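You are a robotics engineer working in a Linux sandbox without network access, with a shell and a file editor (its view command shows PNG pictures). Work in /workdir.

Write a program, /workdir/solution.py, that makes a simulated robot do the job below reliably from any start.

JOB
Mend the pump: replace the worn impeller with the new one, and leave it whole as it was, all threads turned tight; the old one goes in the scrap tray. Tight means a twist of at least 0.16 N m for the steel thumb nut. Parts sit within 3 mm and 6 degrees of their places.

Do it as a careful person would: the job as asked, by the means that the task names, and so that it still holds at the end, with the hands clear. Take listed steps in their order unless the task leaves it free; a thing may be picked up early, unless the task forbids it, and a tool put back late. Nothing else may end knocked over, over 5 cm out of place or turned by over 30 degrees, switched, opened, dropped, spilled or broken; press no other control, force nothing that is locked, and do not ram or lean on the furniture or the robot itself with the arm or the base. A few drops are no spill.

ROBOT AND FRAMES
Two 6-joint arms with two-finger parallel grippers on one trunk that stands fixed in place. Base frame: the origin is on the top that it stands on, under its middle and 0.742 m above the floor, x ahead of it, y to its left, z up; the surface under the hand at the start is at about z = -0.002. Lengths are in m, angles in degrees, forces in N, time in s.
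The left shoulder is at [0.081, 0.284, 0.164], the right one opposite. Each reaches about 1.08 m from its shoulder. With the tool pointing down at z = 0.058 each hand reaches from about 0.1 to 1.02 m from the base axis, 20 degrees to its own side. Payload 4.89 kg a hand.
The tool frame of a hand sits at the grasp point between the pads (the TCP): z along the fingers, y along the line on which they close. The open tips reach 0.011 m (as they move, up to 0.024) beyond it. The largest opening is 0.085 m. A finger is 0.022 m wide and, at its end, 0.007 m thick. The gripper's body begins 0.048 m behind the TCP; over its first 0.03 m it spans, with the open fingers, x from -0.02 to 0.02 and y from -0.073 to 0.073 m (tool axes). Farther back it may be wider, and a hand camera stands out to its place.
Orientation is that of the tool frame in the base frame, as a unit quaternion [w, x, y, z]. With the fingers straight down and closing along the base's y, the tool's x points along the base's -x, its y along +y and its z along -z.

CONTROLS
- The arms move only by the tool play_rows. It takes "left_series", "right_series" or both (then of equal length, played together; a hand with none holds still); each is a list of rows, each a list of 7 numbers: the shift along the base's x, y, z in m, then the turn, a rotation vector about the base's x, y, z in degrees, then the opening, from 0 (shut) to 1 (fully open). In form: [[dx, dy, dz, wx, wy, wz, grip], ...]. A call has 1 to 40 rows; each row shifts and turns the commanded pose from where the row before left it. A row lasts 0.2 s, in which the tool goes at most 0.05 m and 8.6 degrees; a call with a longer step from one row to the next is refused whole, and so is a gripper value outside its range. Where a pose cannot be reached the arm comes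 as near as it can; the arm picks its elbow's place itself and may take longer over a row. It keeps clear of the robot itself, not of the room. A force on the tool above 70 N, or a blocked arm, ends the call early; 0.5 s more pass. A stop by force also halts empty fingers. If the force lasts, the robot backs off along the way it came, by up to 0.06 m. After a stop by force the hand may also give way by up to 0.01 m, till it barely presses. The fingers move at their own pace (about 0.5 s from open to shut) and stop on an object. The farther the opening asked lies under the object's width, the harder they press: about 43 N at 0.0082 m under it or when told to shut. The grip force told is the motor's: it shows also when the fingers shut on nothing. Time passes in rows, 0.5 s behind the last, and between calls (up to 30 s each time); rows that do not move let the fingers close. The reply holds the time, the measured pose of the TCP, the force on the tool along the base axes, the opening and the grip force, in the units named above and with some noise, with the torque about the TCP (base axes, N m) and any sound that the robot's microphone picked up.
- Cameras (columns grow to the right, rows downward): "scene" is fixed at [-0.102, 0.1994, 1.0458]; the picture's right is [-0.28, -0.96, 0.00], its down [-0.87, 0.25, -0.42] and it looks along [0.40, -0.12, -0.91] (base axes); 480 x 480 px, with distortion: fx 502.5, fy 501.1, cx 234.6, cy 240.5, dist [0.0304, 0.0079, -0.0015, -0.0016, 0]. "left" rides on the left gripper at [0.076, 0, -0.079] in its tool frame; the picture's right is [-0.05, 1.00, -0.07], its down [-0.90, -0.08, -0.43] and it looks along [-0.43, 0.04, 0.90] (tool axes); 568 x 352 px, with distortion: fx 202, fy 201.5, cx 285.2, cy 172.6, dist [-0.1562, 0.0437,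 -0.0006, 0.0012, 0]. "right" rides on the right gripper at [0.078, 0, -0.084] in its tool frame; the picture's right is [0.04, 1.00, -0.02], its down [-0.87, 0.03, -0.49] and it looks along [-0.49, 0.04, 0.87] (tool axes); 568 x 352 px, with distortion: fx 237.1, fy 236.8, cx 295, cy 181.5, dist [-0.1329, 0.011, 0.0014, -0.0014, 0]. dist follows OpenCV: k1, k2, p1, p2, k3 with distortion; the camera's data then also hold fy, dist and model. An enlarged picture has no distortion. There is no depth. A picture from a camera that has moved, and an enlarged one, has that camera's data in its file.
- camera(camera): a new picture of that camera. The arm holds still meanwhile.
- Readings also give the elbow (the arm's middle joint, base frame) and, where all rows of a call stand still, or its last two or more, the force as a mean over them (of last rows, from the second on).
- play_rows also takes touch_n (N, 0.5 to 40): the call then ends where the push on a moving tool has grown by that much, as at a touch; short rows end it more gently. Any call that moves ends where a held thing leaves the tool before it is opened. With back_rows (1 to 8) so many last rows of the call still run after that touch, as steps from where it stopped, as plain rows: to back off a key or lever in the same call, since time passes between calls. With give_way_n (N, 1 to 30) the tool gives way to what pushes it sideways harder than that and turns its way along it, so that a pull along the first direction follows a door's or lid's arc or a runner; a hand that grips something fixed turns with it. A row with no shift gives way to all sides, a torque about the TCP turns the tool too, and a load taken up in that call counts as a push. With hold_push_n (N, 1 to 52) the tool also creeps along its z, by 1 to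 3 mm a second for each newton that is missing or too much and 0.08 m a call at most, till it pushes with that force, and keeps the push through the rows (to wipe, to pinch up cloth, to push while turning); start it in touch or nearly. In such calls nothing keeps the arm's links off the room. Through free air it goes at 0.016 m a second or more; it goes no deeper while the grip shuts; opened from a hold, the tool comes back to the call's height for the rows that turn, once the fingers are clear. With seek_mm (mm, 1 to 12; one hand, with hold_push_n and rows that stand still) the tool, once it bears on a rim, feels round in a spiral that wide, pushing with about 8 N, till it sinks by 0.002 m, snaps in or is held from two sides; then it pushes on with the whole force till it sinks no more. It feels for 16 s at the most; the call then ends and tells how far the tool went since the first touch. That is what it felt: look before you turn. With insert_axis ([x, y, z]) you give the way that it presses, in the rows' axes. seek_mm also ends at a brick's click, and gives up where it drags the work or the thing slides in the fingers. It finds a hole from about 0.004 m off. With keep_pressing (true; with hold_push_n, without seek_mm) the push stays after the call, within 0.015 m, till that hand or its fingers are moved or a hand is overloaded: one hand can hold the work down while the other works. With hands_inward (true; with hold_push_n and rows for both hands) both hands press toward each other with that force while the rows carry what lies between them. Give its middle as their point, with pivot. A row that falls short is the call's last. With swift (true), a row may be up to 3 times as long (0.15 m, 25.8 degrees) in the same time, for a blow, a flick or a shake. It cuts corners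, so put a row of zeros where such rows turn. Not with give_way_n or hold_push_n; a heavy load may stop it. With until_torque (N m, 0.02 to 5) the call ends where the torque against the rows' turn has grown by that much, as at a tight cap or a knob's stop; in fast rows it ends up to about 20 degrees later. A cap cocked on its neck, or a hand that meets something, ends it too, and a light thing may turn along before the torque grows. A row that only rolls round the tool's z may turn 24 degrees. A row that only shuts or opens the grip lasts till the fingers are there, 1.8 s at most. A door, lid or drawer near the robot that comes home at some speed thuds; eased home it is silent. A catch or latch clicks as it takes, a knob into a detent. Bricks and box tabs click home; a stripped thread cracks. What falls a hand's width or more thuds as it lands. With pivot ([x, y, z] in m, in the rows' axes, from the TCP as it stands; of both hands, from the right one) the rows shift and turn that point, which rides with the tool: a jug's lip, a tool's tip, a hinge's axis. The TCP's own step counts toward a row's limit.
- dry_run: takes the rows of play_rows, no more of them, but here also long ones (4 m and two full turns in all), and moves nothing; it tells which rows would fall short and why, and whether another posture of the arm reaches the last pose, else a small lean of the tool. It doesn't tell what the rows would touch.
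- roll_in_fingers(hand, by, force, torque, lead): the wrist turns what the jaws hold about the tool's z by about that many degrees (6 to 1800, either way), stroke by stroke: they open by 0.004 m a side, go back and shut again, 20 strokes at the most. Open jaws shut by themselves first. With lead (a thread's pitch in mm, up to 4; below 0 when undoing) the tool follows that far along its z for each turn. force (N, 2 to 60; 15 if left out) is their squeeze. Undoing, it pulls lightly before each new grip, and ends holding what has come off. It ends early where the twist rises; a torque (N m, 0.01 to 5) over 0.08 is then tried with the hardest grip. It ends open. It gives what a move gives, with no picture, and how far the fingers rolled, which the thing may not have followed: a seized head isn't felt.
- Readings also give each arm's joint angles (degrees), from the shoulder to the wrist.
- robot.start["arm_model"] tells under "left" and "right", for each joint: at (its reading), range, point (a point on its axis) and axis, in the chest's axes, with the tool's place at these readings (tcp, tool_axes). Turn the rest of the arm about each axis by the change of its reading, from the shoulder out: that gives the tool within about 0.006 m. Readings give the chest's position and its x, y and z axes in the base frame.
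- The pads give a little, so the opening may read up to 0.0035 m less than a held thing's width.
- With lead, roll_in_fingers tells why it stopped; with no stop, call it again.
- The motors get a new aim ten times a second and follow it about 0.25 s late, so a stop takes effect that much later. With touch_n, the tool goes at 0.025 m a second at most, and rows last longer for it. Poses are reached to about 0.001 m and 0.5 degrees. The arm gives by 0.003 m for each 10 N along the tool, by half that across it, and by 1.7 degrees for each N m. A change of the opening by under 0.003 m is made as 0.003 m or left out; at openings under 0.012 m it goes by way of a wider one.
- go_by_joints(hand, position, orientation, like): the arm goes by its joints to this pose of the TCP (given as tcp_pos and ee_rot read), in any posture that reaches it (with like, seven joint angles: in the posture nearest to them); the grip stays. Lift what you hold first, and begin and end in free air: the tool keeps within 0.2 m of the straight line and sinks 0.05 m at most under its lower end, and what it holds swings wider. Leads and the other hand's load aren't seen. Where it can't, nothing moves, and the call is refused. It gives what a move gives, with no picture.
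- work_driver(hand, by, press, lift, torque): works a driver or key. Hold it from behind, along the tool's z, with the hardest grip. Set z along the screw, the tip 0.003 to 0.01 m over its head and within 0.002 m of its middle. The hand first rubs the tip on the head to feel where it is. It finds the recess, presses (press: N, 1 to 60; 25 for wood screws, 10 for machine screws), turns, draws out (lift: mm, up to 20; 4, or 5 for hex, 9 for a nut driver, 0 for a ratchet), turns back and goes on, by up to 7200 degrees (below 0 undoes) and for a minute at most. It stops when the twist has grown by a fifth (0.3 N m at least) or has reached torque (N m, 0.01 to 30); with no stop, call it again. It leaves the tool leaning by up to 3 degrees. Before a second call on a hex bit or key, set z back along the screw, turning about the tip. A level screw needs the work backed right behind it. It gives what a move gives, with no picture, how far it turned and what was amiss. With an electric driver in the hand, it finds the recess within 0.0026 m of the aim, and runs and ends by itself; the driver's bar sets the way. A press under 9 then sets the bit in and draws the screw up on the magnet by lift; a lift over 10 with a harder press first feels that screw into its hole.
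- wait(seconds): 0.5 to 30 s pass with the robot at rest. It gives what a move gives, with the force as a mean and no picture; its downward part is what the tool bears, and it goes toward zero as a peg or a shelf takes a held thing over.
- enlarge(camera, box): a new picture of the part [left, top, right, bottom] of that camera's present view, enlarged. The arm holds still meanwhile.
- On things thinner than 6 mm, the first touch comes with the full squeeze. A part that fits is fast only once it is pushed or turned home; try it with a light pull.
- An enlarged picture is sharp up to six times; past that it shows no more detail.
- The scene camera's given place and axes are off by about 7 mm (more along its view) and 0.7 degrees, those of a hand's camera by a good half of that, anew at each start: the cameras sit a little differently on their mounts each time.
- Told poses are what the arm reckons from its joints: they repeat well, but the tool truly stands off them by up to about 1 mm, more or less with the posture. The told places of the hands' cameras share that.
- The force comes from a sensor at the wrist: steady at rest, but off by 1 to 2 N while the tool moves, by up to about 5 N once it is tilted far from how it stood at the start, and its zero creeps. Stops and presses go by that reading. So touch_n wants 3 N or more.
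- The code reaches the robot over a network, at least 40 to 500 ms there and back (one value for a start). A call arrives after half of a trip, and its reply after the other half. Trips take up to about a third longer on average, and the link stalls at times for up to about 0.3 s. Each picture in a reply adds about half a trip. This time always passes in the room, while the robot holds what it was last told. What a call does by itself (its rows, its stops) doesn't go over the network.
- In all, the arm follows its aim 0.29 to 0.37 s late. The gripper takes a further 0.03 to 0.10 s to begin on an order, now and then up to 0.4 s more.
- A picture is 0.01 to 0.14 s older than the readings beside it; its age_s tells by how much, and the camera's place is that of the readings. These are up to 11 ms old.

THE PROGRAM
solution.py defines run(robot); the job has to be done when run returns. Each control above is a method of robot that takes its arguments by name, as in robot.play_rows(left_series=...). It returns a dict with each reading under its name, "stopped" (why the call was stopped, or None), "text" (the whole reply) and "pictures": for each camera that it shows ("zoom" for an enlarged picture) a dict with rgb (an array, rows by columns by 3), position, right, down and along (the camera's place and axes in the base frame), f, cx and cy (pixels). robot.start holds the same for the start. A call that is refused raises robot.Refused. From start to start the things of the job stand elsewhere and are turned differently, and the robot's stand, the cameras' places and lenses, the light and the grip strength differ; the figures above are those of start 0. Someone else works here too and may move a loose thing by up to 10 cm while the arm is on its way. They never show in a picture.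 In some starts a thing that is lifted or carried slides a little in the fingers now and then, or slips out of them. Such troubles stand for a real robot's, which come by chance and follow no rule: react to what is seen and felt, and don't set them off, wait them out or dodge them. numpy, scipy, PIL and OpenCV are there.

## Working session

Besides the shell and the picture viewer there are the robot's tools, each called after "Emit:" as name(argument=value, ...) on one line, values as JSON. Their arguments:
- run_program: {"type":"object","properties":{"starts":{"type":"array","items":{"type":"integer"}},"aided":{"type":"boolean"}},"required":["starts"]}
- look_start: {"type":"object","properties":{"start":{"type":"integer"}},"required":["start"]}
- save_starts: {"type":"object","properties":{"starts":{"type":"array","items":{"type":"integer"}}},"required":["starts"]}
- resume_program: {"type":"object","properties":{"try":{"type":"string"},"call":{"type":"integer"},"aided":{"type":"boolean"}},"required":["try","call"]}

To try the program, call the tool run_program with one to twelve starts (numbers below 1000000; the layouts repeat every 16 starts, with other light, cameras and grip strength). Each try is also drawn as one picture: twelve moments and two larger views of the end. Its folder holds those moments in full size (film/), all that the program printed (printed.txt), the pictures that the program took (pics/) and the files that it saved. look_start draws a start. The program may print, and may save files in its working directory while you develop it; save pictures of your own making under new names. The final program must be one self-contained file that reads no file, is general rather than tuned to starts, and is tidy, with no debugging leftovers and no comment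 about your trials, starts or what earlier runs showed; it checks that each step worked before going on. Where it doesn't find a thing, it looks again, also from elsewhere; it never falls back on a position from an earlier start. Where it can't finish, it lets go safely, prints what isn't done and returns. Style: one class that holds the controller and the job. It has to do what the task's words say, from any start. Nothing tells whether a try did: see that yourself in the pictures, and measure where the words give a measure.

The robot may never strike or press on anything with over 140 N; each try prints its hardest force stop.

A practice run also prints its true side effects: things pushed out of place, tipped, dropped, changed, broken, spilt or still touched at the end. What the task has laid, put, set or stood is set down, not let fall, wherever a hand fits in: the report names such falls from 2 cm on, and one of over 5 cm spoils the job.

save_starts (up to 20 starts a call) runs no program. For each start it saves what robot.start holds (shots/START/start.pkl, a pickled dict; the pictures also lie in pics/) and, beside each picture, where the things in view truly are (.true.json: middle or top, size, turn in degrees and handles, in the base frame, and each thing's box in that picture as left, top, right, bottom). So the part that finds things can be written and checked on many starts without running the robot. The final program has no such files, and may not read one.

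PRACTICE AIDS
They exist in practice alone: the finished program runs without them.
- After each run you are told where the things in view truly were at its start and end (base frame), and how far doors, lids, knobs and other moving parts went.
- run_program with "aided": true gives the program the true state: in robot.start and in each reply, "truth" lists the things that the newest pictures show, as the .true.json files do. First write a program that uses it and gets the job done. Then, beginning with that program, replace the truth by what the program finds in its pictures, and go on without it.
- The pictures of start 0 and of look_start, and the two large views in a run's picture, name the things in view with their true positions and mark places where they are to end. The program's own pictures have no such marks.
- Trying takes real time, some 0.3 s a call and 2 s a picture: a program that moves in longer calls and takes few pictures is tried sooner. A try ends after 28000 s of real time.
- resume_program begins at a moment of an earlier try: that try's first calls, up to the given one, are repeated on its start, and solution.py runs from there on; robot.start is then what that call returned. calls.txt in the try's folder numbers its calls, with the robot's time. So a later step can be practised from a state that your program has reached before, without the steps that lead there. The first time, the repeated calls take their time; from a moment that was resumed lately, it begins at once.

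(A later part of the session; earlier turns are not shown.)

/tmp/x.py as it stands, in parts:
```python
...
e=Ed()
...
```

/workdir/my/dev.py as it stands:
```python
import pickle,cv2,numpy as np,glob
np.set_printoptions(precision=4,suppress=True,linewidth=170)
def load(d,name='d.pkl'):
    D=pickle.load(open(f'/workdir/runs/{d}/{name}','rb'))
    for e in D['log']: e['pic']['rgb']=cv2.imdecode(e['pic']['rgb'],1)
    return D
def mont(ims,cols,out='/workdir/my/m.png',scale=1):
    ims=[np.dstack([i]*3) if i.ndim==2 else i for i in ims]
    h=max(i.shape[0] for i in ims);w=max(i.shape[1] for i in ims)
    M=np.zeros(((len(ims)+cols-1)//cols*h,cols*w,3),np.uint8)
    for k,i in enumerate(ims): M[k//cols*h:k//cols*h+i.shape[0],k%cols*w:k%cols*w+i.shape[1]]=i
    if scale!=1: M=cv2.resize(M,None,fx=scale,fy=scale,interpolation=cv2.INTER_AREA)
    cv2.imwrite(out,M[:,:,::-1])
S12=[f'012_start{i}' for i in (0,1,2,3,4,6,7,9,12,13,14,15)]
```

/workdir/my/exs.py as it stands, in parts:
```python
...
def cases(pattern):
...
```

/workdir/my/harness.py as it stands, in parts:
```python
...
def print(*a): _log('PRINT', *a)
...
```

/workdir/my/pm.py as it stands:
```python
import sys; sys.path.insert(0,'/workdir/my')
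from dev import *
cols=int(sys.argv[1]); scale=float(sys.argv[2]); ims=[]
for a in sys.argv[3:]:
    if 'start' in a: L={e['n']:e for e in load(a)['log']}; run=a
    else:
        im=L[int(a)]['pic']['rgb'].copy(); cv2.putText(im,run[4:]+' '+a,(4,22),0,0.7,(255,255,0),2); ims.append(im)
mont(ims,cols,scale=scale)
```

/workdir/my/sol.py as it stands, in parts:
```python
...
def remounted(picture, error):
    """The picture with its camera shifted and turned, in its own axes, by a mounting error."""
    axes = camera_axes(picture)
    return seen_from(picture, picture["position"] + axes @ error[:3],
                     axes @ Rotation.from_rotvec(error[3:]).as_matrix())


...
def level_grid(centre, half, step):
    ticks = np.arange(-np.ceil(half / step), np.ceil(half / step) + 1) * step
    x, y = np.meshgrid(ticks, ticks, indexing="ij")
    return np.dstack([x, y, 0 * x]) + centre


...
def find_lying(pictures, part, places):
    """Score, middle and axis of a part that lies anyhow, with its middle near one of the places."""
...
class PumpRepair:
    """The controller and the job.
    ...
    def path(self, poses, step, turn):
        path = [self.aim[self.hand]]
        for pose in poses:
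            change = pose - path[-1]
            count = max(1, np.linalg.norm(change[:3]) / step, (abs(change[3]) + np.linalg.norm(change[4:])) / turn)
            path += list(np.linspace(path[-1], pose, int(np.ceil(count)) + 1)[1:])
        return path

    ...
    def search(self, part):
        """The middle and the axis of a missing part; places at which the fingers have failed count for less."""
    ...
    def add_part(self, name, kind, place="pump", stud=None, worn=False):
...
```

Emit:
run_program(starts=[0,1,2,3,4,6,8,9,11,13,14,15], aided=true)

```text
start 0: the program ran to its end; ended at 1736 s after 751 calls; force stops 0; side effects: none; picture: runs/038_start0/film.png
truly, at the start (base frame, m): new impeller middle [0.278, 0.082, 0.005], turned -20.0 degrees; pump housing middle [0.188, 0.055, 0.1], turned -93.0 degrees; steel thumb nut middle [0.24, 0.053, 0.115], turned 50.0 degrees; steel thumb nut middle [0.163, 0.102, 0.114], turned -93.0 degrees; steel thumb nut middle [0.159, 0.011, 0.115], turned -76.0 degrees; worn impeller middle [0.187, 0.055, 0.077], turned -93.0 degrees; scrap top [0.105, -0.167, 0.002], turned -174.0 degrees; leaflet middle [0.48, 0.113, 0.122], turned -86.0 degrees
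truly, at the end (base frame, m): new impeller middle [0.187, 0.055, 0.077], turned -32.0 degrees; pump housing middle [0.187, 0.054, 0.1], turned -92.0 degrees; steel thumb nut middle [0.24, 0.053, 0.114], turned -73.0 degrees; steel thumb nut middle [0.163, 0.102, 0.114], turned -38.0 degrees; steel thumb nut middle [0.159, 0.011, 0.114], turned -105.0 degrees; worn impeller middle [0.106, -0.168, 0.009], turned -55.0 degrees; scrap top [0.105, -0.167, 0.002], turned -174.0 degrees
219 650.8 SLIP shaft cap [0.212 0.079 0.152]
283 754.9 new impeller cannot be gripped squarely
452 979.5 SLIP housing [ 0.228 -0.024 0.212]
749 1730.9 The pump is mended.

start 1: the program ran to its end; ended at 2448 s after 1922 calls; force stops 0; side effects: none; picture: runs/038_start1/film.png
truly, at the start (base frame, m): new impeller middle [0.348, 0.12, 0.004], turned 42.0 degrees; pump housing middle [0.189, 0.136, 0.1], turned -93.0 degrees; shaft cap middle [0.188, 0.136, 0.092], turned -93.0 degrees; steel thumb nut middle [0.242, 0.132, 0.114], turned -93.0 degrees; steel thumb nut middle [0.164, 0.184, 0.114], turned -93.0 degrees; steel thumb nut middle [0.159, 0.091, 0.114], turned -93.0 degrees; worn impeller middle [0.188, 0.136, 0.077], turned -93.0 degrees; scrap top [0.055, -0.148, 0.001], turned -54.0 degrees; leaflet middle [0.525, 0.164, 0.139], turned -96.0 degrees
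truly, at the end (base frame, m): new impeller middle [0.348, 0.12, 0.004], turned 42.0 degrees; pump housing middle [0.189, 0.136, 0.1], turned -93.0 degrees; shaft cap middle [0.188, 0.136, 0.092], turned -93.0 degrees; steel thumb nut middle [0.242, 0.132, 0.114], turned -93.0 degrees; steel thumb nut middle [0.226, 0.269, 0.003], turned -40.0 degrees; steel thumb nut middle [0.152, 0.017, 0.008], turned -120.0 degrees; worn impeller middle [0.188, 0.136, 0.077], turned -93.0 degrees; scrap top [0.055, -0.148, 0.001], turned -54.0 degrees
171 491.3 SLIP second thumb nut [0.162 0.056 0.166]
616 1117.0 second thumb nut is out of reach
1049 1523.3 second thumb nut cannot be found
1145 1620.6 second thumb nut is out of reach
1574 2030.2 second thumb nut cannot be found
1921 2446.9 second thumb nut cannot be found
1921 2446.9 Stopped, as the second thumb nut cannot be found. Not done: taking off the second thumb nut, taking off the third thum

start 2: the program ran to its end; ended at 5061 s after 3907 calls; force stops 0; side effects: none; picture: runs/038_start2/film.png
truly, at the start (base frame, m): new impeller middle [0.306, -0.07, 0.007], turned 92.0 degrees; pump housing middle [0.202, 0.042, 0.1], turned -94.0 degrees; shaft cap middle [0.202, 0.042, 0.092], turned -94.0 degrees; steel thumb nut middle [0.253, 0.038, 0.115], turned 126.0 degrees; steel thumb nut middle [0.179, 0.089, 0.114], turned -94.0 degrees; steel thumb nut middle [0.172, -0.001, 0.114], turned 114.0 degrees; worn impeller middle [0.202, 0.042, 0.078], turned -94.0 degrees; scrap top [0.138, -0.171, 0.004], turned -97.0 degrees; leaflet middle [0.498, -0.001, 0.141], turned -92.0 degrees
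truly, at the end (base frame, m): new impeller middle [0.306, -0.07, 0.007], turned 92.0 degrees; pump housing middle [0.284, 0.27, 0.035], turned -90.0 degrees; shaft cap middle [0.315, 0.09, 0.006], turned -151.0 degrees; steel thumb nut middle [0.331, 0.028, 0.006], turned -22.0 degrees; steel thumb nut middle [0.225, 0.179, 0.006], turned -12.0 degrees; steel thumb nut middle [0.134, -0.062, 0.006], turned -40.0 degrees; worn impeller middle [0.307, 0.171, 0.019], turned -160.0 degrees; scrap top [0.138, -0.171, 0.004], turned -97.0 degrees
237 693.3 SLIP worn impeller [ 0.181 -0.029 0.165]
769 1479.8 worn impeller cannot be found
1343 2095.8 worn impeller cannot be found
1810 2651.5 worn impeller cannot be found
2384 3276.3 worn impeller cannot be found
2858 3857.5 worn impeller cannot be found
3432 4483.0 worn impeller cannot be found
3906 5059.0 worn impeller cannot be found
3906 5059.0 Stopped, as the worn impeller cannot be found. Not done: scrapping the worn impeller, fitting the new impeller, fittin

start 3: the program ran to its end; ended at 2320 s after 1239 calls; force stops 0; side effects: none; picture: runs/038_start3/film.png
truly, at the start (base frame, m): new impeller middle [0.022, 0.128, 0.001], turned -16.0 degrees; pump housing middle [0.176, 0.151, 0.099], turned -87.0 degrees; steel thumb nut middle [0.23, 0.154, 0.114], turned 35.0 degrees; steel thumb nut middle [0.145, 0.197, 0.114], turned 16.0 degrees; steel thumb nut middle [0.151, 0.102, 0.114], turned -87.0 degrees; scrap top [0.169, -0.069, -0.003], turned 19.0 degrees; leaflet middle [0.496, 0.168, 0.132], turned -91.0 degrees
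truly, at the end (base frame, m): pump housing middle [0.175, 0.15, 0.099], turned -87.0 degrees; steel thumb nut middle [0.23, 0.154, 0.114], turned -19.0 degrees; steel thumb nut middle [0.145, 0.197, 0.114], turned 121.0 degrees; steel thumb nut middle [0.151, 0.102, 0.114], turned -121.0 degrees; worn impeller middle [0.168, -0.069, 0.005], turned -40.0 degrees; scrap top [0.169, -0.069, -0.003], turned 19.0 degrees
156 344.2 second thumb nut's stud is out of reach
361 855.0 SLIP new impeller [0.238 0.096 0.121]
570 1069.3 SLIP new impeller [0.305 0.089 0.086]
763 1341.4 housing has slid in fingers
783 1366.4 SLIP housing [ 0.305 -0.068 0.114]
842 1447.2 housing has slid in fingers
921 1552.8 housing has slid in fingers
1026 1829.2 second thumb nut's stud is out of reach
1042 1852.0 arm does not get where it has to (out of reach)
1133 1904.8 second thumb nut cannot be gripped squarely
1237 2314.2 The pump is mended.

start 4: the program ran to its end; ended at 3435 s after 2846 calls; force stops 0; side effects: none; picture: runs/038_start4/film.png
truly, at the start (base frame, m): new impeller middle [0.219, -0.209, 0.004], turned -141.0 degrees; pump housing middle [0.174, -0.08, 0.112], turned -94.0 degrees; steel thumb nut middle [0.233, -0.084, 0.13], turned -92.0 degrees; steel thumb nut middle [0.147, -0.025, 0.129], turned -179.0 degrees; steel thumb nut middle [0.14, -0.129, 0.128], turned -94.0 degrees; scrap top [0.012, -0.21, 0.0], turned -94.0 degrees; leaflet middle [0.433, -0.144, 0.121], turned -92.0 degrees
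truly, at the end (base frame, m): new impeller middle [0.173, -0.079, 0.086], turned -154.0 degrees; pump housing middle [0.174, -0.08, 0.112], turned -94.0 degrees; steel thumb nut middle [0.296, -0.001, 0.003], turned -33.0 degrees; steel thumb nut middle [0.286, -0.168, 0.003], turned 54.0 degrees; worn impeller middle [0.02, -0.213, 0.008], turned -67.0 degrees; scrap top [0.012, -0.21, 0.0], turned -94.0 degrees
673 1002.4 new impeller cannot be gripped squarely
875 1269.5 SLIP first thumb nut [0.145 0.006 0.183]
966 1376.2 SLIP first thumb nut [ 0.145 -0.025 0.175]
1233 1515.6 something is in way of first thumb nut
1551 1896.9 something is in way of first thumb nut
1877 2263.1 something is in way of first thumb nut
2186 2665.6 something is in way of first thumb nut
2516 3044.9 something is in way of first thumb nut
2845 3429.4 something is in way of first thumb nut
2845 3429.4 Stopped, as something is in the way of the first thumb nut. Not done: tightening the first thumb nut, tightening the s

start 6: the program ran to its end; ended at 674 s after 403 calls; force stops 0; side effects: none; picture: runs/038_start6/film.png
truly, at the start (base frame, m): new impeller middle [0.129, 0.04, 0.004], turned -167.0 degrees; pump housing middle [0.201, 0.099, 0.097], turned -95.0 degrees; steel thumb nut middle [0.253, 0.094, 0.112], turned 179.0 degrees; steel thumb nut middle [0.179, 0.147, 0.111], turned -95.0 degrees; steel thumb nut middle [0.171, 0.056, 0.112], turned 108.0 degrees; scrap top [0.105, -0.118, 0.0], turned -1.0 degrees; leaflet middle [0.53, 0.129, 0.137], turned -105.0 degrees
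truly, at the end (base frame, m): new impeller middle [0.129, 0.04, 0.004], turned -167.0 degrees; pump housing middle [0.201, 0.099, 0.097], turned -95.0 degrees; steel thumb nut middle [0.253, 0.094, 0.112], turned 179.0 degrees; steel thumb nut middle [0.287, 0.194, 0.007], turned 0.0 degrees; steel thumb nut middle [0.171, 0.056, 0.112], turned 108.0 degrees; scrap top [0.105, -0.118, 0.0], turned -1.0 degrees
148 346.0 SLIP first thumb nut [0.202 0.193 0.154]
377 640.5 arm does not get where it has to (out of reach)
401 665.7 Stopped, as the arm does not get where it has to (out of reach). Not done: taking off the first thumb nut, taking off th

start 8: the program ran to its end; ended at 1878 s after 657 calls; force stops 0; side effects: none; picture: runs/038_start8/film.png
truly, at the start (base frame, m): new impeller middle [0.308, 0.072, 0.008], turned -43.0 degrees; pump housing middle [0.186, 0.051, 0.108], turned -90.0 degrees; shaft cap middle [0.185, 0.051, 0.1], turned -90.0 degrees; steel thumb nut middle [0.241, 0.051, 0.123], turned -90.0 degrees; steel thumb nut middle [0.158, 0.1, 0.123], turned -90.0 degrees; steel thumb nut middle [0.157, 0.003, 0.123], turned -90.0 degrees; worn impeller middle [0.185, 0.051, 0.084], turned -90.0 degrees; scrap top [0.141, -0.153, 0.004], turned 177.0 degrees; leaflet middle [0.502, 0.03, 0.129], turned -101.0 degrees
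truly, at the end (base frame, m): new impeller middle [0.185, 0.051, 0.084], turned -161.0 degrees; pump housing middle [0.187, 0.052, 0.108], turned -90.0 degrees; shaft cap middle [0.185, 0.051, 0.1], turned -92.0 degrees; steel thumb nut middle [0.241, 0.051, 0.123], turned -95.0 degrees; steel thumb nut middle [0.158, 0.1, 0.123], turned -151.0 degrees; steel thumb nut middle [0.157, 0.003, 0.123], turned -116.0 degrees; worn impeller middle [0.141, -0.153, 0.012], turned -65.0 degrees; scrap top [0.141, -0.153, 0.004], turned 177.0 degrees
267 890.5 SLIP new impeller [0.274 0.066 0.175]
655 1871.7 The pump is mended.

start 9: the program ran to its end; ended at 2013 s after 812 calls; force stops 0; side effects: none; picture: runs/038_start9/film.png
truly, at the start (base frame, m): pump housing middle [0.182, 0.03, 0.105], turned -87.0 degrees; steel thumb nut middle [0.149, 0.079, 0.121], turned -86.0 degrees; steel thumb nut middle [0.155, -0.022, 0.121], turned 69.0 degrees; scrap top [0.228, -0.176, -0.004], turned -125.0 degrees; leaflet middle [0.473, -0.03, 0.132], turned -86.0 degrees
truly, at the end (base frame, m): pump housing middle [0.181, 0.03, 0.105], turned -87.0 degrees; steel thumb nut middle [0.239, 0.034, 0.12], turned 62.0 degrees; steel thumb nut middle [0.149, 0.079, 0.12], turned 13.0 degrees; steel thumb nut middle [0.155, -0.022, 0.12], turned -93.0 degrees; worn impeller middle [0.231, -0.177, 0.005], turned -95.0 degrees; scrap top [0.228, -0.176, -0.004], turned -125.0 degrees
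262 839.4 SLIP new impeller [0.219 0.09 0.146]
317 917.4 new impeller cannot be gripped squarely
475 1137.9 SLIP housing [0.223 0.134 0.224]
586 1285.7 SLIP first thumb nut [0.25 0.035 0.176]
810 2008.2 The pump is mended.

start 11: the program ran to its end; ended at 1326 s after 725 calls; force stops 0; side effects: dp nut0 was dropped, not set down; picture: runs/038_start11/film.png
truly, at the start (base frame, m): new impeller middle [0.281, -0.077, 0.003], turned 47.0 degrees; pump housing middle [0.166, 0.029, 0.1], turned -85.0 degrees; steel thumb nut middle [0.22, 0.034, 0.115], turned -85.0 degrees; steel thumb nut middle [0.135, 0.074, 0.115], turned 54.0 degrees; steel thumb nut middle [0.143, -0.02, 0.115], turned -85.0 degrees; worn impeller middle [0.166, 0.029, 0.077], turned -85.0 degrees; scrap top [0.031, -0.231, -0.001], turned -97.0 degrees; leaflet middle [0.486, -0.018, 0.13], turned -96.0 degrees
truly, at the end (base frame, m): new impeller middle [0.166, 0.029, 0.077], turned 35.0 degrees; pump housing middle [0.166, 0.029, 0.1], turned -86.0 degrees; steel thumb nut middle [0.242, 0.047, 0.002], turned 3.0 degrees; steel thumb nut middle [0.226, 0.165, 0.002], turned -8.0 degrees; steel thumb nut middle [0.102, -0.088, 0.002], turned -79.0 degrees; worn impeller middle [0.035, -0.234, 0.007], turned -64.0 degrees; scrap top [0.031, -0.231, -0.001], turned -97.0 degrees
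190 661.6 SLIP third thumb nut [ 0.106 -0.092 0.064]
531 1097.7 SLIP first thumb nut [0.219 0.032 0.163]
618 1201.8 first thumb nut has been moved
635 1220.6 first thumb nut has been moved
652 1239.4 first thumb nut has been moved
670 1259.0 first thumb nut has been moved
688 1278.7 first thumb nut has been moved
705 1297.2 first thumb nut has been moved
722 1315.7 first thumb nut has been moved
722 1315.7 Stopped, as the first thumb nut has been moved. Not done: tightening the first thumb nut, tightening the second thumb n

start 13: the program ran to its end; ended at 2192 s after 893 calls; force stops 0; side effects: none; picture: runs/038_start13/film.png
truly, at the start (base frame, m): new impeller middle [0.224, -0.044, 0.001], turned 139.0 degrees; pump housing middle [0.161, 0.084, 0.098], turned -95.0 degrees; steel thumb nut middle [0.214, 0.08, 0.113], turned -157.0 degrees; steel thumb nut middle [0.137, 0.134, 0.114], turned 36.0 degrees; steel thumb nut middle [0.129, 0.04, 0.113], turned 23.0 degrees; scrap top [0.149, -0.159, -0.003], turned -38.0 degrees; leaflet middle [0.409, -0.047, 0.136], turned -103.0 degrees; scrap tray middle [0.149, -0.159, 0.008], turned -38.0 degrees
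truly, at the end (base frame, m): new impeller middle [0.16, 0.084, 0.075], turned 145.0 degrees; pump housing middle [0.16, 0.084, 0.098], turned -95.0 degrees; steel thumb nut middle [0.214, 0.08, 0.112], turned -104.0 degrees; steel thumb nut middle [0.137, 0.134, 0.112], turned -121.0 degrees; steel thumb nut middle [0.129, 0.04, 0.112], turned -78.0 degrees; worn impeller middle [0.15, -0.163, 0.005], turned -100.0 degrees; scrap top [0.149, -0.159, -0.003], turned -38.0 degrees
191 697.7 SLIP third thumb nut [0.268 0.112 0.073]
386 1015.1 SLIP shaft cap [0.255 0.024 0.114]
509 1205.9 SLIP housing [0.203 0.152 0.211]
891 2186.0 The pump is mended.

start 14: the program ran to its end; ended at 6590 s after 4204 calls; force stops 0; side effects: none; picture: runs/038_start14/film.png
truly, at the start (base frame, m): new impeller middle [0.312, 0.061, -0.001], turned -102.0 degrees; pump housing middle [0.21, 0.136, 0.097], turned -96.0 degrees; steel thumb nut middle [0.264, 0.13, 0.112], turned 74.0 degrees; steel thumb nut middle [0.187, 0.186, 0.111], turned -96.0 degrees; steel thumb nut middle [0.177, 0.092, 0.112], turned 25.0 degrees; scrap top [0.304, -0.176, -0.005], turned -88.0 degrees; leaflet middle [0.483, 0.173, 0.118], turned -96.0 degrees; scrap tray middle [0.304, -0.176, 0.006], turned -88.0 degrees
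truly, at the end (base frame, m): new impeller middle [0.122, 0.015, 0.012], turned 60.0 degrees; pump housing middle [0.285, 0.376, 0.028], turned -89.0 degrees; steel thumb nut middle [0.345, 0.166, -0.002], turned 134.0 degrees; steel thumb nut middle [0.241, 0.268, -0.002], turned -44.0 degrees; steel thumb nut middle [0.18, 0.0, -0.002], turned -106.0 degrees; worn impeller middle [0.307, -0.176, 0.003], turned -60.0 degrees; scrap top [0.304, -0.176, -0.005], turned -88.0 degrees
228 866.7 SLIP shaft cap [0.289 0.214 0.092]
335 1016.0 SLIP new impeller [0.224 0.126 0.163]
986 2025.6 new impeller cannot be found
1570 2799.3 arm does not get where it has to (out of reach)
2080 3522.5 new impeller cannot be found
2563 4296.6 new impeller cannot be found
3121 5042.4 new impeller cannot be found
3624 5807.8 new impeller cannot be found
4202 6583.8 arm does not get where it has to (out of reach)
4202 6583.8 Stopped, as the arm does not get where it has to (out of reach). Not done: fitting the new impeller, fitting the shaft

start 15: the program ran to its end; ended at 1631 s after 867 calls; force stops 0; side effects: none; picture: runs/038_start15/film.png
truly, at the start (base frame, m): new impeller middle [0.129, 0.187, 0.005], turned -61.0 degrees; pump housing middle [0.196, 0.061, 0.1], turned -89.0 degrees; steel thumb nut middle [0.249, 0.062, 0.114], turned -89.0 degrees; steel thumb nut middle [0.168, 0.106, 0.114], turned -89.0 degrees; steel thumb nut middle [0.17, 0.014, 0.115], turned -103.0 degrees; worn impeller middle [0.195, 0.061, 0.077], turned -89.0 degrees; scrap top [0.269, -0.113, 0.001], turned -23.0 degrees; leaflet middle [0.502, 0.182, 0.131], turned -83.0 degrees
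truly, at the end (base frame, m): new impeller middle [0.195, 0.061, 0.077], turned -89.0 degrees; pump housing middle [0.196, 0.061, 0.1], turned -89.0 degrees; steel thumb nut middle [0.249, 0.062, 0.114], turned -10.0 degrees; steel thumb nut middle [0.168, 0.106, 0.114], turned -63.0 degrees; steel thumb nut middle [0.17, 0.014, 0.114], turned -137.0 degrees; worn impeller middle [0.271, -0.114, 0.009], turned -85.0 degrees; scrap top [0.269, -0.113, 0.001], turned -23.0 degrees
475 786.8 new impeller cannot be gripped squarely
674 1055.9 first thumb nut has been moved
865 1626.4 The pump is mended.
```

```bash
cd /workdir; ./hl 038_start1 171 620 150 | grep -v "play\|change_hand\|cannot_get\|sight False" | head -24; ./lg 038_start1 171 620 200 | grep dry | sed -e 's/^.*(row//' -e 's/[0-9.]\+/N/g' | cut -c1-50 | sort | uniq -c | sort -rn | head -4
```

```text
171 HEARD 'thud'
171 PRINT SLIP second nut [0.162 0.056 0.166]
172 !! set_down LookupError('the second nut slipped out of the fingers')
172 !! put_aside LookupError('the second nut slipped out of the fingers')
172 PRINT second nut slipped out of fingers
172 > make_way 
172 > back_out 
172 > remove <second nut lost [0.161 0.056 0.166] y-3.3>
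172 > on_seat <second nut lost [0.161 0.056 0.166] y-3.3>
205 < on_seat False <second nut lost [0.161 0.056 0.166] y-3.3>
205 > survey 
230 > ex [0.27 0.003 -0.003], 0.016, 0.008 => (0.511, [0.268 0.003 0.003], [0.07 0. -1. ])
241 > stand_up <second nut lost [0.268 0.003 -0.003] y-3.3>, [0.268 0.003 0.003], [0.066 0.000 -0.997]
249 > draw_out [0.297 -0.017 0.066 324.207 20.47 28.389], lost
252 > set_down [0.169 0.004 0.024 150. 27.5 47.631], bench
258 < stand_up <second nut lost [0.149 0.015 0.010] y150.5>
258 > survey 
262 TRUE nut (0.151, 0.017, 0.008) 60.0 90
265 TRUE nut (0.242, 0.132, 0.114) -93.0 0
283 > ex [0.162 0.207 -0.003], 0.016, 0.008 => (0.182, [0.176 0.201 0.019], [0.22 -0.97 0.01])
296 > ex [0.408 -0.042 -0.003], 0.016, 0.008 296 > ex [0.123 0.162 -0.003], 0.016, 0.008 => (0.206, [0.139 0.179 0.008], [-0.96 0.03 -0.29])
311 > ex [0.144 0.015 -0.003], 0.016, 0.008 => (0.479, [0.150 0.017 0.007], [-0.87 0.49 -0.01])
321 > stand_up <second nut lost [0.144 0.020 0.007] y150.5>, [0.150 0.017 0.007], [-0.870 0.492 -0.007]
329 > draw_out [0.150 0.017 0.066 132.484 0. 0. ], lost
     16  N: the arm would meet the other arm; short by N m
      3  N: the arm would meet the other arm; short by N
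      3  N: the arm would meet the ot
      2  N: the arm would meet the o
```

```bash
cd /workdir; sed -i 's/\\|> draw_up"/\\|> draw_up\\|make_way\\|back_out\\|< draw_out\\|HEARD\\|!! put_aside\\|!! set_down\\|!! pick_up"/' hl; ./hl 038_start1 329 620 150 | grep -v "play\|change_hand\|cannot_get\|sight False\|survey\|(0.242" | sed -e 's/second nut/nut/' | head -40
```

```text
329 > draw_out [0.150 0.017 0.066 132.484 0. 0. ], lost
332 > set_down [0.208 -0.007 0.024 150. 27.5 47.631], bench
337 < stand_up <nut lost [0.195 0.000 0.010] y149.8>
341 TRUE nut (0.202, 0.0, 0.003) 25.0 0
362 > ex [0.201 0. -0.003], 0.016, 0.008 => (0.507, [0.202 0.002 0.002], [-0.13 -0.27 0.95])
373 > stand_up <nut lost [0.201 0.000 0.009] y149.8>, [0.202 0.002 0.002], [-0.130 -0.270 0.953]
381 > draw_out [0.202 0.002 0.066 244.221 0. 0. ], lost
384 > set_down [0.140 0.003 0.027 210. -8.754 15.162], bench
389 < stand_up <nut lost [0.135 0.000 0.010] y210.2>
393 TRUE nut (0.129, -0.002, 0.003) -11.0 0
414 > ex [0.126 -0.003 -0.003], 0.016, 0.008 => (0.505, [0.127 -0.001 0.002], [0.24 -0.16 0.96])
425 > stand_up <nut lost [0.128 -0.002 0.009] y210.2>, [0.127 -0.001 0.002], [0.241 -0.164 0.956]
435 > draw_out [0.134 -0.006 0.066 325.808 5.619 8.271], lost
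438 > set_down [0.182 0.004 0.028 240. -6.069 3.504 ], bench
439 !! stand_up LookupError('the nut slipped out of the fingers')
439 PRINT nut slipped out of fingers
439 > remove <nut lost [0.182 0.003 0.067] y210.2>
443 TRUE nut (0.161, -0.05, 0.003) 52.0 180
446 TRUE nut (0.226, 0.269, 0.003) -40.0 0
464 > ex [0.159 -0.051 -0.003], 0.016, 0.008 => (0.541, [0.161 -0.050 0.002], [0.02 0.01 -1. ])
475 > stand_up <nut lost [0.161 -0.050 -0.003] y210.2>, [0.161 -0.050 0.002], [0.015 0.005 -0.999]
484 > draw_out [0.194 -0.038 0.066 380.078 -12.015 32.872], lost
485 !! draw_out LookupError('the nut slipped out of the fingers')
485 !! stand_up LookupError('the nut slipped out of the fingers')
485 PRINT nut slipped out of fingers
486 > remove <nut lost [0.181 -0.042 0.049] y210.2>
490 TRUE nut (0.181, -0.055, 0.003) 62.0 180
511 > ex [0.18 -0.054 -0.003], 0.016, 0.008 => (0.541, [0.180 -0.054 0.003], [0.01 -0.01 -1. ])
522 > stand_up <nut lost [0.180 -0.055 -0.003] y210.2>, [0.180 -0.054 0.003], [0.005 -0.011 -0.999]
531 > draw_out [0.195 -0.087 0.066 294.78 31.777 14.669], lost
534 > set_down [0.169 0.003 0.024 150. 27.5 47.631], bench
539 < stand_up <nut lost [0.151 0.016 0.010] y150.1>
543 TRUE nut (0.152, 0.017, 0.008) -120.0 90
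564 > ex [0.162 0.207 -0.003], 0.016, 0.008 => (0.169, [0.146 0.193 0.003], [0.39 -0.92 0.05])
577 > ex [0.123 0.165 -0.003], 0.016, 0.008 => (0.167, [0.138 0.176 0.009 ], [0.96 -0.02 0.29])
594 > ex [0.408 -0.039 -0.003], 0.016, 0.008 594 > ex [0.141 0.189 -0.003], 0.016, 0.008 => (0.232, [0.157 0.184 0.002], [0.54 -0.84 0. ])
604 > ex [0.189 0.207 -0.003], 0.016, 0.008 => (0.303, [0.193 0.202 0.006], [-0.06 -1. -0. ])
614 > stand_up <nut lost [0.193 0.196 0.006] y150.1>, [0.193 0.202 0.006], [-0.06 -0.998 -0.003 ]
616 !! stand_up LookupError('the nut is out of reach')
616 PRINT nut is out of reach
```

```bash
cd /workdir; ./hl 038_start2 237 330 150 | grep -v "play\|change_hand\|cannot_get\|sight False\|survey\|TRUE nut" | sed -e 's/worn impeller/imp/' | head -12; echo; ./hl 038_start14 335 450 150 | grep -v "play\|change_hand\|cannot_get\|sight False\|survey\|TRUE nut" | sed -e 's/new impeller/imp/' | head -12; ./hl 038_start2 237 330 150 | grep "> ex" | head -3;  ./hl 038_start14 335 450 150 | grep "> ex" | head -3
```

```text
237 PRINT SLIP imp [0.181 -0.029 0.165]
238 !! scrap LookupError('the imp slipped out of the fingers')
238 PRINT imp slipped out of fingers
238 > scrap <imp lost [0.181 -0.028 0.164] y-4.5>
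242 TRUE imp (0.242, 0.011, 0.072) -20.0 180
=> (0.206, [0.192 -0.016 0.003], [-0.04 -1. -0.01])
285 > ex [0.198 -0.000 0.067], 0.024, 0.046 => (0.206, [0.185 0.009 0.100], [-0.46 -0.89 -0.01])
296 > ex [0.163 0.023 0.067], 0.024, 0.046 => (0.235, [0.153 0.049 0.070], [-0.45 -0.89 -0.01])
307 > ex [0.237 0.018 0.067], 0.024, 0.046 => (0.505, [0.242 0.011 0.070], [-0.02 0.07 -1. ])
318 > stand_up <imp lost [0.242 0.011 0.063] y-4.5>, [0.242 0.011 0.070], [-0.018 0.065 -0.997]
326 > draw_out [0.242 0.011 0.134 393.493 0. 0. ], lost
329 > set_down [0.237 -0.119 0.036 360. -0. -55. ], bench

335 PRINT SLIP imp [0.224 0.126 0.163]
336 !! slip_over LookupError('the imp slipped out of the fingers')
336 PRINT imp slipped out of fingers
336 > fit_impeller <imp lost [0.224 0.125 0.162] y17.5>
336 > on_seat <imp lost [0.224 0.125 0.162] y17.5>
340 TRUE imp (0.277, 0.09, -0.001) 95.0 180
358 < on_seat False <imp lost [0.224 0.125 0.162] y17.5>
=> (0.483, [0.277 0.090 -0.002], [-0. 0.1 -0.99])
427 > stand_up <imp lost [0.277 0.091 -0.010] y17.5>, [0.277 0.090 -0.002], [-0.003 0.101 -0.994]
436 > draw_out [0.284 0.085 0.060 146.172 5.567 8.307], lost
439 > set_down [0.267 -0.006 0.027 150. 27.5 47.631], bench
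444 < stand_up <imp lost [0.256 0.000 0.005] y150.0>
263 > ex [0.411 -0.204 -0.000], 0.016, 0.008 263 < sight False <worn impeller lost [0.411 -0.204 0.014] y-4.5>
263 > ex [0.423 0.213 -0.000], 0.016, 0.008 263 < sight False <worn impeller lost [0.423 0.213 0.014] y-4.5>
263 > ex [0.181 -0.028 -0.000], 0.022, 0.008 274 < sight False <worn impeller lost [0.181 -0.028 0.014] y-4.5>
383 > ex [0.276 0.09 -0.010], 0.016, 0.008 394 < sight False <new impeller lost [0.276 0.09 0.005] y17.5>
405 > ex [0.264 0.444 -0.010], 0.016, 0.008 416 < sight False <new impeller lost [0.264 0.444 0.005] y17.5>
427 > ex [0.534 -0.018 -0.010], 0.016, 0.008 427 < sight False <new impeller lost [0.534 -0.018 0.005] y17.5>
```

```bash
cd /workdir; cat > tr <<'E'
#!/bin/sh
# tr run from to kind : terse trace of a search
./lg $1 $2 $3 300 | grep "TRUE $4\|> examine\|< examine\|< stand_up\|PRINT" | sed -e 's/ rel .*//' -e 's/<[a-z][^>]*>,\?//' -e 's/^ *\([0-9]*\) [0-9.]* /\1 /' -e 's/\([0-9]\.[0-9][0-9][0-9]\)[0-9]/\1/g' -e 's/> examine */ex /' -e 's/], 0.0[0-9]*, 0.0[0-9]*/]/' | awk '/ ex /{printf "%s ", $0; next} {print}' | sed -e 's/[0-9]* < examine/=>/'
E
chmod +x tr; ./tr 038_start2 330 560 worn | head -24; echo; ./tr 038_start14 445 760 new | head -24
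```

```text
334 < stand_up 
338 TRUE worn impeller (0.274, -0.114, 0.007) -51.0 180
359 ex [0.276 -0.114 -0.000] => (0.549, [0.274 -0.113 0.007], [-0.02 0.02 -1. ]) 
401 < stand_up 
405 TRUE worn impeller (0.307, 0.171, 0.019) -160.0 103
426 ex [0.309 0.171 -0.000] => (0.308, [0.307 0.171 0.020], [0.03 0.97 -0.22]) 
448 ex [0.408 -0.204 -0.000] => 
448 ex [0.423 0.213 -0.000] => 
448 ex [0.315 0.165 -0.000] => (0.279, [0.307 0.171 0.020], [0.03 0.97 -0.24]) 
470 ex [0.240 0.060 0.067] => (0.194, [0.251 0.037 0.094], [0.41 0.04 0.91]) 
481 ex [0.205 0.084 0.067] => (0.157, [0.187 0.087 0.094 ], [-0.44 -0.9 0.01]) 
492 ex [0.237 0.018 0.067] => (0.247, [0.253 0.038 0.094 ], [0.05 0.14 0.99]) 
503 ex [0.202 0.042 0.067] => 
503 ex [0.167 0.066 0.067] => (0.251, [0.179 0.089 0.094], [0.01 0.01 1. ]) 
514 ex [0.198 -0.000 0.067] => (0.235, [0.173 0.001 0.095], [-0.22 -0.31 0.93]) 
525 ex [0.163 0.023 0.067] => (0.238, [0.153 0.049 0.070], [-0.46 -0.89 -0.02]) 
536 ex [0.250 0.090 -0.000] => (0.190, [0.229 0.105 0.034 ], [-0.36 -0.87 0.33]) 
549 ex [0.202 0.110 -0.000] 
448 TRUE new impeller (0.252, 0.001, -0.001) 98.0 180
469 ex [0.252 0.003 -0.010] => (0.528, [0.251 0.001 -0.003], [-0.07 -0. -1. ]) 
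509 < stand_up 
513 TRUE new impeller (0.122, 0.015, 0.012) 60.0 91
534 ex [0.117 0.015 -0.010] => (0.316, [0.115 0.002 0.011], [-0.52 -0.85 0.05]) 
556 ex [0.264 0.444 -0.010] => 
574 ex [0.534 -0.018 -0.010] => 
574 ex [0.393 0. -0.010] => 
574 ex [0.120 0.015 -0.010] => (0.277, [0.113 0.004 0.015], [-0.47 -0.88 0.01]) 
596 ex [0.168 0.117 0.061] => (0.197, [0.178 0.091 0.094], [0.02 -0.08 1. ]) 
607 ex [0.204 0.091 0.061] => (0.197, [0.177 0.091 0.098], [-0.05 0. 1. ]) 
618 ex [0.209 0.135 0.061] => 
618 ex [0.173 0.162 0.061] => (0.260, [0.187 0.186 0.090], [0.12 0.07 0.99]) 
631 ex [0.245 0.109 0.061] => (0.233, [0.265 0.131 0.09 ], [0.01 -0. 1. ]) 
642 ex [0.214 0.180 0.061] => (0.260, [0.187 0.186 0.091 ], [-0.14 -0.01 0.99]) 
655 ex [0.250 0.154 0.061] => (0.211, [0.262 0.131 0.090], [0.39 -0.31 0.87]) 
666 ex [0.158 0.085 -0.010] => (0.176, [0.183 0.091 0.005], [0.28 0.86 0.42]) 
689 ex [0.209 0.064 -0.010] => (0.228, [0.199 0.074 -0.005], [-0.1 -0.99 0.04]) 
710 ex [0.137 0.135 -0.010] => (0.220, [0.161 0.141 0.019], [0.99 -0.04 0.12]) 
734 ex [0.260 0.085 -0.010] => (0.168, [0.279 0.109 0.020], [-0.89 0.46 -0.04]) 
756 ex [0.158 0.186 -0.010] 
```

```bash
cd /workdir; ./lg 038_start2 385 405 170 | grep "play\|set_down\|draw_out" | sed 's/Tz [-0-9.]* //' | tail -9; ./lg 038_start14 495 513 170 | grep "play\|> set_down\|> draw_out" | sed 's/Tz [-0-9.]* //'| tail -9;  python3 my/pm.py 3 0.6 038_start2 441 444 448 038_start14 549 552 556 2>&1 | tail -1
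```

```text
 393 926.2 . play 38 {'touch_n': 20} [0.2046 -0.1129 0.0705 361.6794] F [-0.7, -4.2, -0.6] o 0.0419 g 44.6 
 395 926.2 > set_down [0.315 0.1435 0.0334 270. 35. -0. ], bench
 396 933.1 . play 26 [0.3156 0.1453 0.0685 270.17 ] F [0.5, -0.1, -0.3] o 0.0419 g 44.2 
 397 934.1 . play 1 [0.3154 0.1438 0.0696 270.0849] F [0.4, -0.3, -0.4] o 0.0419 g 44.3 
 398 936.1 . play 6 {'touch_n': 5} [0.3154 0.1438 0.0458 270.0849] F [0.4, -0.3, -0.3] o 0.0419 g 44.8 
 399 940.3 . play 26 {'touch_n': 4} [0.3156 0.1439 0.0311 270.0849] F [0.6, -0.2, 0.4] o 0.0419 g 44.5 ['stopped in row 18: touch']
 400 941.7 . play 2 [0.3156 0.1439 0.0311 270.0849] F [0.6, -0.4, -0.4] o 0.0515 g 0.0 
 401 943.5 . play 5 [0.315 0.1148 0.0727 270.0849] F [0.4, -0.1, -0.7] o 0.0515 g 0.0 
 404 949.4 . play 22 [0.3358 -0.3032 0.371 269.7482] F [0.5, -1.7, -0.6] o 0.0515 g 0.2 
 501 1281.6 . play 28 {'touch_n': 20} [0.2194 -0.012 0.0614 201.3721] F [-1.6, 0.9, -1.7] o 0.0435 g 31.6 
 503 1281.6 > set_down [0.1371 0.0052 0.021 150. 27.5 47.6314], bench
 504 1288.1 . play 20 [0.1389 0.0055 0.0602 150.2038] F [2.5, 0.1, 0.5] o 0.0435 g 32.0 
 505 1289.3 . play 1 [0.1377 0.0056 0.0604 149.9542] F [2.1, 0.3, 0.3] o 0.0435 g 32.1 
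 506 1291.8 . play 7 {'touch_n': 5} [0.1378 0.0054 0.0333 149.9542] F [1.5, 0.2, 0.9] o 0.0435 g 31.5 
 507 1296.2 . play 26 {'touch_n': 4} [0.1378 0.0053 0.0183 149.9542] F [1.9, 0.9, 1.5] o 0.0435 g 31.7 ['stopped in row 18: touch']
 508 1297.9 . play 2 [0.1378 0.0052 0.0183 149.9542] F [1.6, 0.6, 0.8] o 0.0547 g 0.2 
 509 1300.3 . play 7 [0.1891 -0.0248 0.06 149.9542] F [2.2, 0.7, -0.7] o 0.0547 g 0.1 
 512 1309.3 . play 35 [0.3388 -0.2972 0.3641 269.9161] F [-1.1, 0.7, -1.6] o 0.0547 g 0.1 
```

View /workdir/my/m.png

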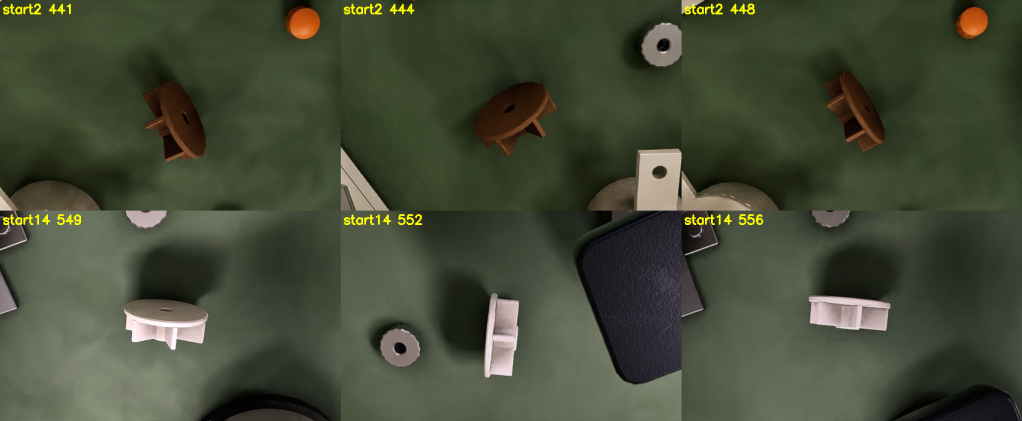

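```bash
cd /workdir/my; cat > mkcases.py <<'E'
import sys,re,os; sys.path.insert(0,'/workdir/my')
import pickle,glob,numpy as np
from sol import *
C=[]
for f in sorted(glob.glob('/workdir/runs/0[2-9]*/log.txt')):
    run=f.split('/')[3]
    if int(run[:3])<24: continue
    L=open(f).read().split('\n')
    if not any('find_lying' in l for l in L): continue
    D=pickle.load(open(f'/workdir/runs/{run}/d.pkl','rb'))['log']; seen=[]
    for l in L:
        m=re.search(r'> examine <([a-z ]*?)(nut|cap|impeller|housing) [^>]*>, \[([^\]]*)\], ([\d.]+), ([\d.]+)',l)
        if m: cur=m; n0=int(l.split()[0])
        if '< find_lying' in l and 'cur' in dir() and cur:
            n=int(l.split()[0]); E=[e for e in D if n0<e['n']<=n and 'sight' not in e['tag']][-3:]
            spot=np.array(cur.group(3).split(),float); kind=cur.group(2); reach=float(cur.group(4))
            if not E or E[0].get('truth') is None: continue
            T={tuple(o['centre']):o for e in E for o in e['truth'] if kind in o['name'] and 'centre' in o and np.abs(np.array(o['centre'])-spot)[:2].max()<reach and -0.002<o['centre'][2]-spot[2]<0.04}
            key=(kind,tuple(T) or tuple((spot*50).round()))
            if key in seen: continue
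            seen.append(key)
            C.append(dict(run=run,n=n,kind=kind,spot=spot,reach=reach,rise=float(cur.group(5)),E=[dict(pic=e['pic'],err=e['err']) for e in E],scale=E[0]['scale'],truth=list(T.values())))
    cur=None
pickle.dump(C,open('cases.pkl','wb'))
from collections import Counter
print(Counter((c['kind'],'none' if not c['truth'] else int(round(c['truth'][0]['tilt']/45)*45)) for c in C))
E
python3 mkcases.py
cat > evalcases.py <<'E'
import sys; sys.path.insert(0,'/workdir/my')
import pickle,cv2,time,importlib,numpy as np
from multiprocessing import Pool
sol=importlib.import_module(sys.argv[1]); cv2.setNumThreads(1)
C=[c for c in pickle.load(open('/workdir/my/cases.pkl','rb')) if c['kind']==sys.argv[2]]
neg=[c for c in C if not c['truth']]; C=[c for c in C if c['truth']]+neg[::max(1,len(neg)//24)]
def one(c):
    job=sol.PumpRepair.__new__(sol.PumpRepair); job.scale=c['scale']; job.pump_yaw=0; job.parts=[]; job.axis=np.zeros(3); job.bench=0
    part=job.add_part('x',c['kind']); low,high=sorted([part.span,part.height/2]); step=min(part.span/7,0.0024)
    places=np.vstack([sol.level_grid(c['spot']+sol.UP*z,c['reach'],step).reshape(-1,3) for z in np.arange(0.8*low,np.hypot(low,high)+c['rise'],step)])
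    pics=[sol.remounted(dict(e['pic'],rgb=cv2.imdecode(e['pic']['rgb'],1)),e['err']) for e in c['E']]
    t=time.process_time(); r=sol.find_lying(pics,part,places); return r,time.process_time()-t
with Pool(2) as p: R=p.map(one,C)
P=sorted([(c['truth'][0]['tilt'],r.score,np.degrees(np.arccos(r.axis[2])),min(np.linalg.norm(r.middle-o['centre']) for o in c['truth'])*1e3) for c,(r,t) in zip(C,R) if c['truth']])
print(' | '.join('t%d s%.2f %.0f %.1fmm'%p for p in P)); print('neg',np.sort([r.score for c,(r,t) in zip(C,R) if not c['truth']])[-8:].round(2),'cpu',np.mean([t for r,t in R]))
E
OMP_NUM_THREADS=1 OPENBLAS_NUM_THREADS=1 python3 evalcases.py sol impeller
```

```text
Traceback (most recent call last):
  File "/workdir/my/mkcases.py", line 20, in <module>
    if key in seen: continue
       ^^^^^^^^^^^
ValueError: The truth value of an array with more than one element is ambiguous. Use a.any() or a.all()
Traceback (most recent call last):
  File "/workdir/my/evalcases.py", line 5, in <module>
    C=[c for c in pickle.load(open('/workdir/my/cases.pkl','rb')) if c['kind']==sys.argv[2]]
                              ~~~~^^^^^^^^^^^^^^^^^^^^^^^^^^^^^^
FileNotFoundError: [Errno 2] No such file or directory: '/workdir/my/cases.pkl'
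```

```bash
cd /workdir/my; sed -i 's/key=(kind,tuple(T) or tuple((spot\*50).round()))/key=str((kind,tuple(T) or tuple((spot*50).round())))/' mkcases.py; python3 mkcases.py; OMP_NUM_THREADS=1 OPENBLAS_NUM_THREADS=1 python3 evalcases.py sol impeller
```

```text
Counter({('nut', 'none'): 94, ('impeller', 'none'): 87, ('housing', 'none'): 67, ('nut', 0): 41, ('cap', 'none'): 31, ('impeller', 0): 13, ('cap', 0): 7, ('nut', 90): 6, ('cap', 90): 4, ('impeller', 180): 4, ('housing', 0): 3, ('nut', 180): 3, ('impeller', 90): 2, ('cap', 180): 1})
t0 s0.46 2 2.2mm | t0 s0.52 1 0.5mm | t0 s0.54 1 1.4mm | t0 s0.60 2 0.7mm | t0 s0.61 3 1.7mm | t0 s0.62 2 0.7mm | t0 s0.62 1 1.0mm | t0 s0.63 1 1.4mm | t0 s0.63 1 1.8mm | t0 s0.64 0 0.9mm | t0 s0.65 1 1.6mm | t0 s0.65 1 1.2mm | t0 s0.66 1 1.3mm | t91 s0.32 87 14.0mm | t103 s0.31 103 1.5mm | t180 s0.48 176 1.5mm | t180 s0.50 176 1.2mm | t180 s0.52 177 2.8mm | t180 s0.55 178 0.7mm
neg [0.25 0.25 0.25 0.25 0.27 0.3  0.42 0.59] cpu 3.9648807411666667
```

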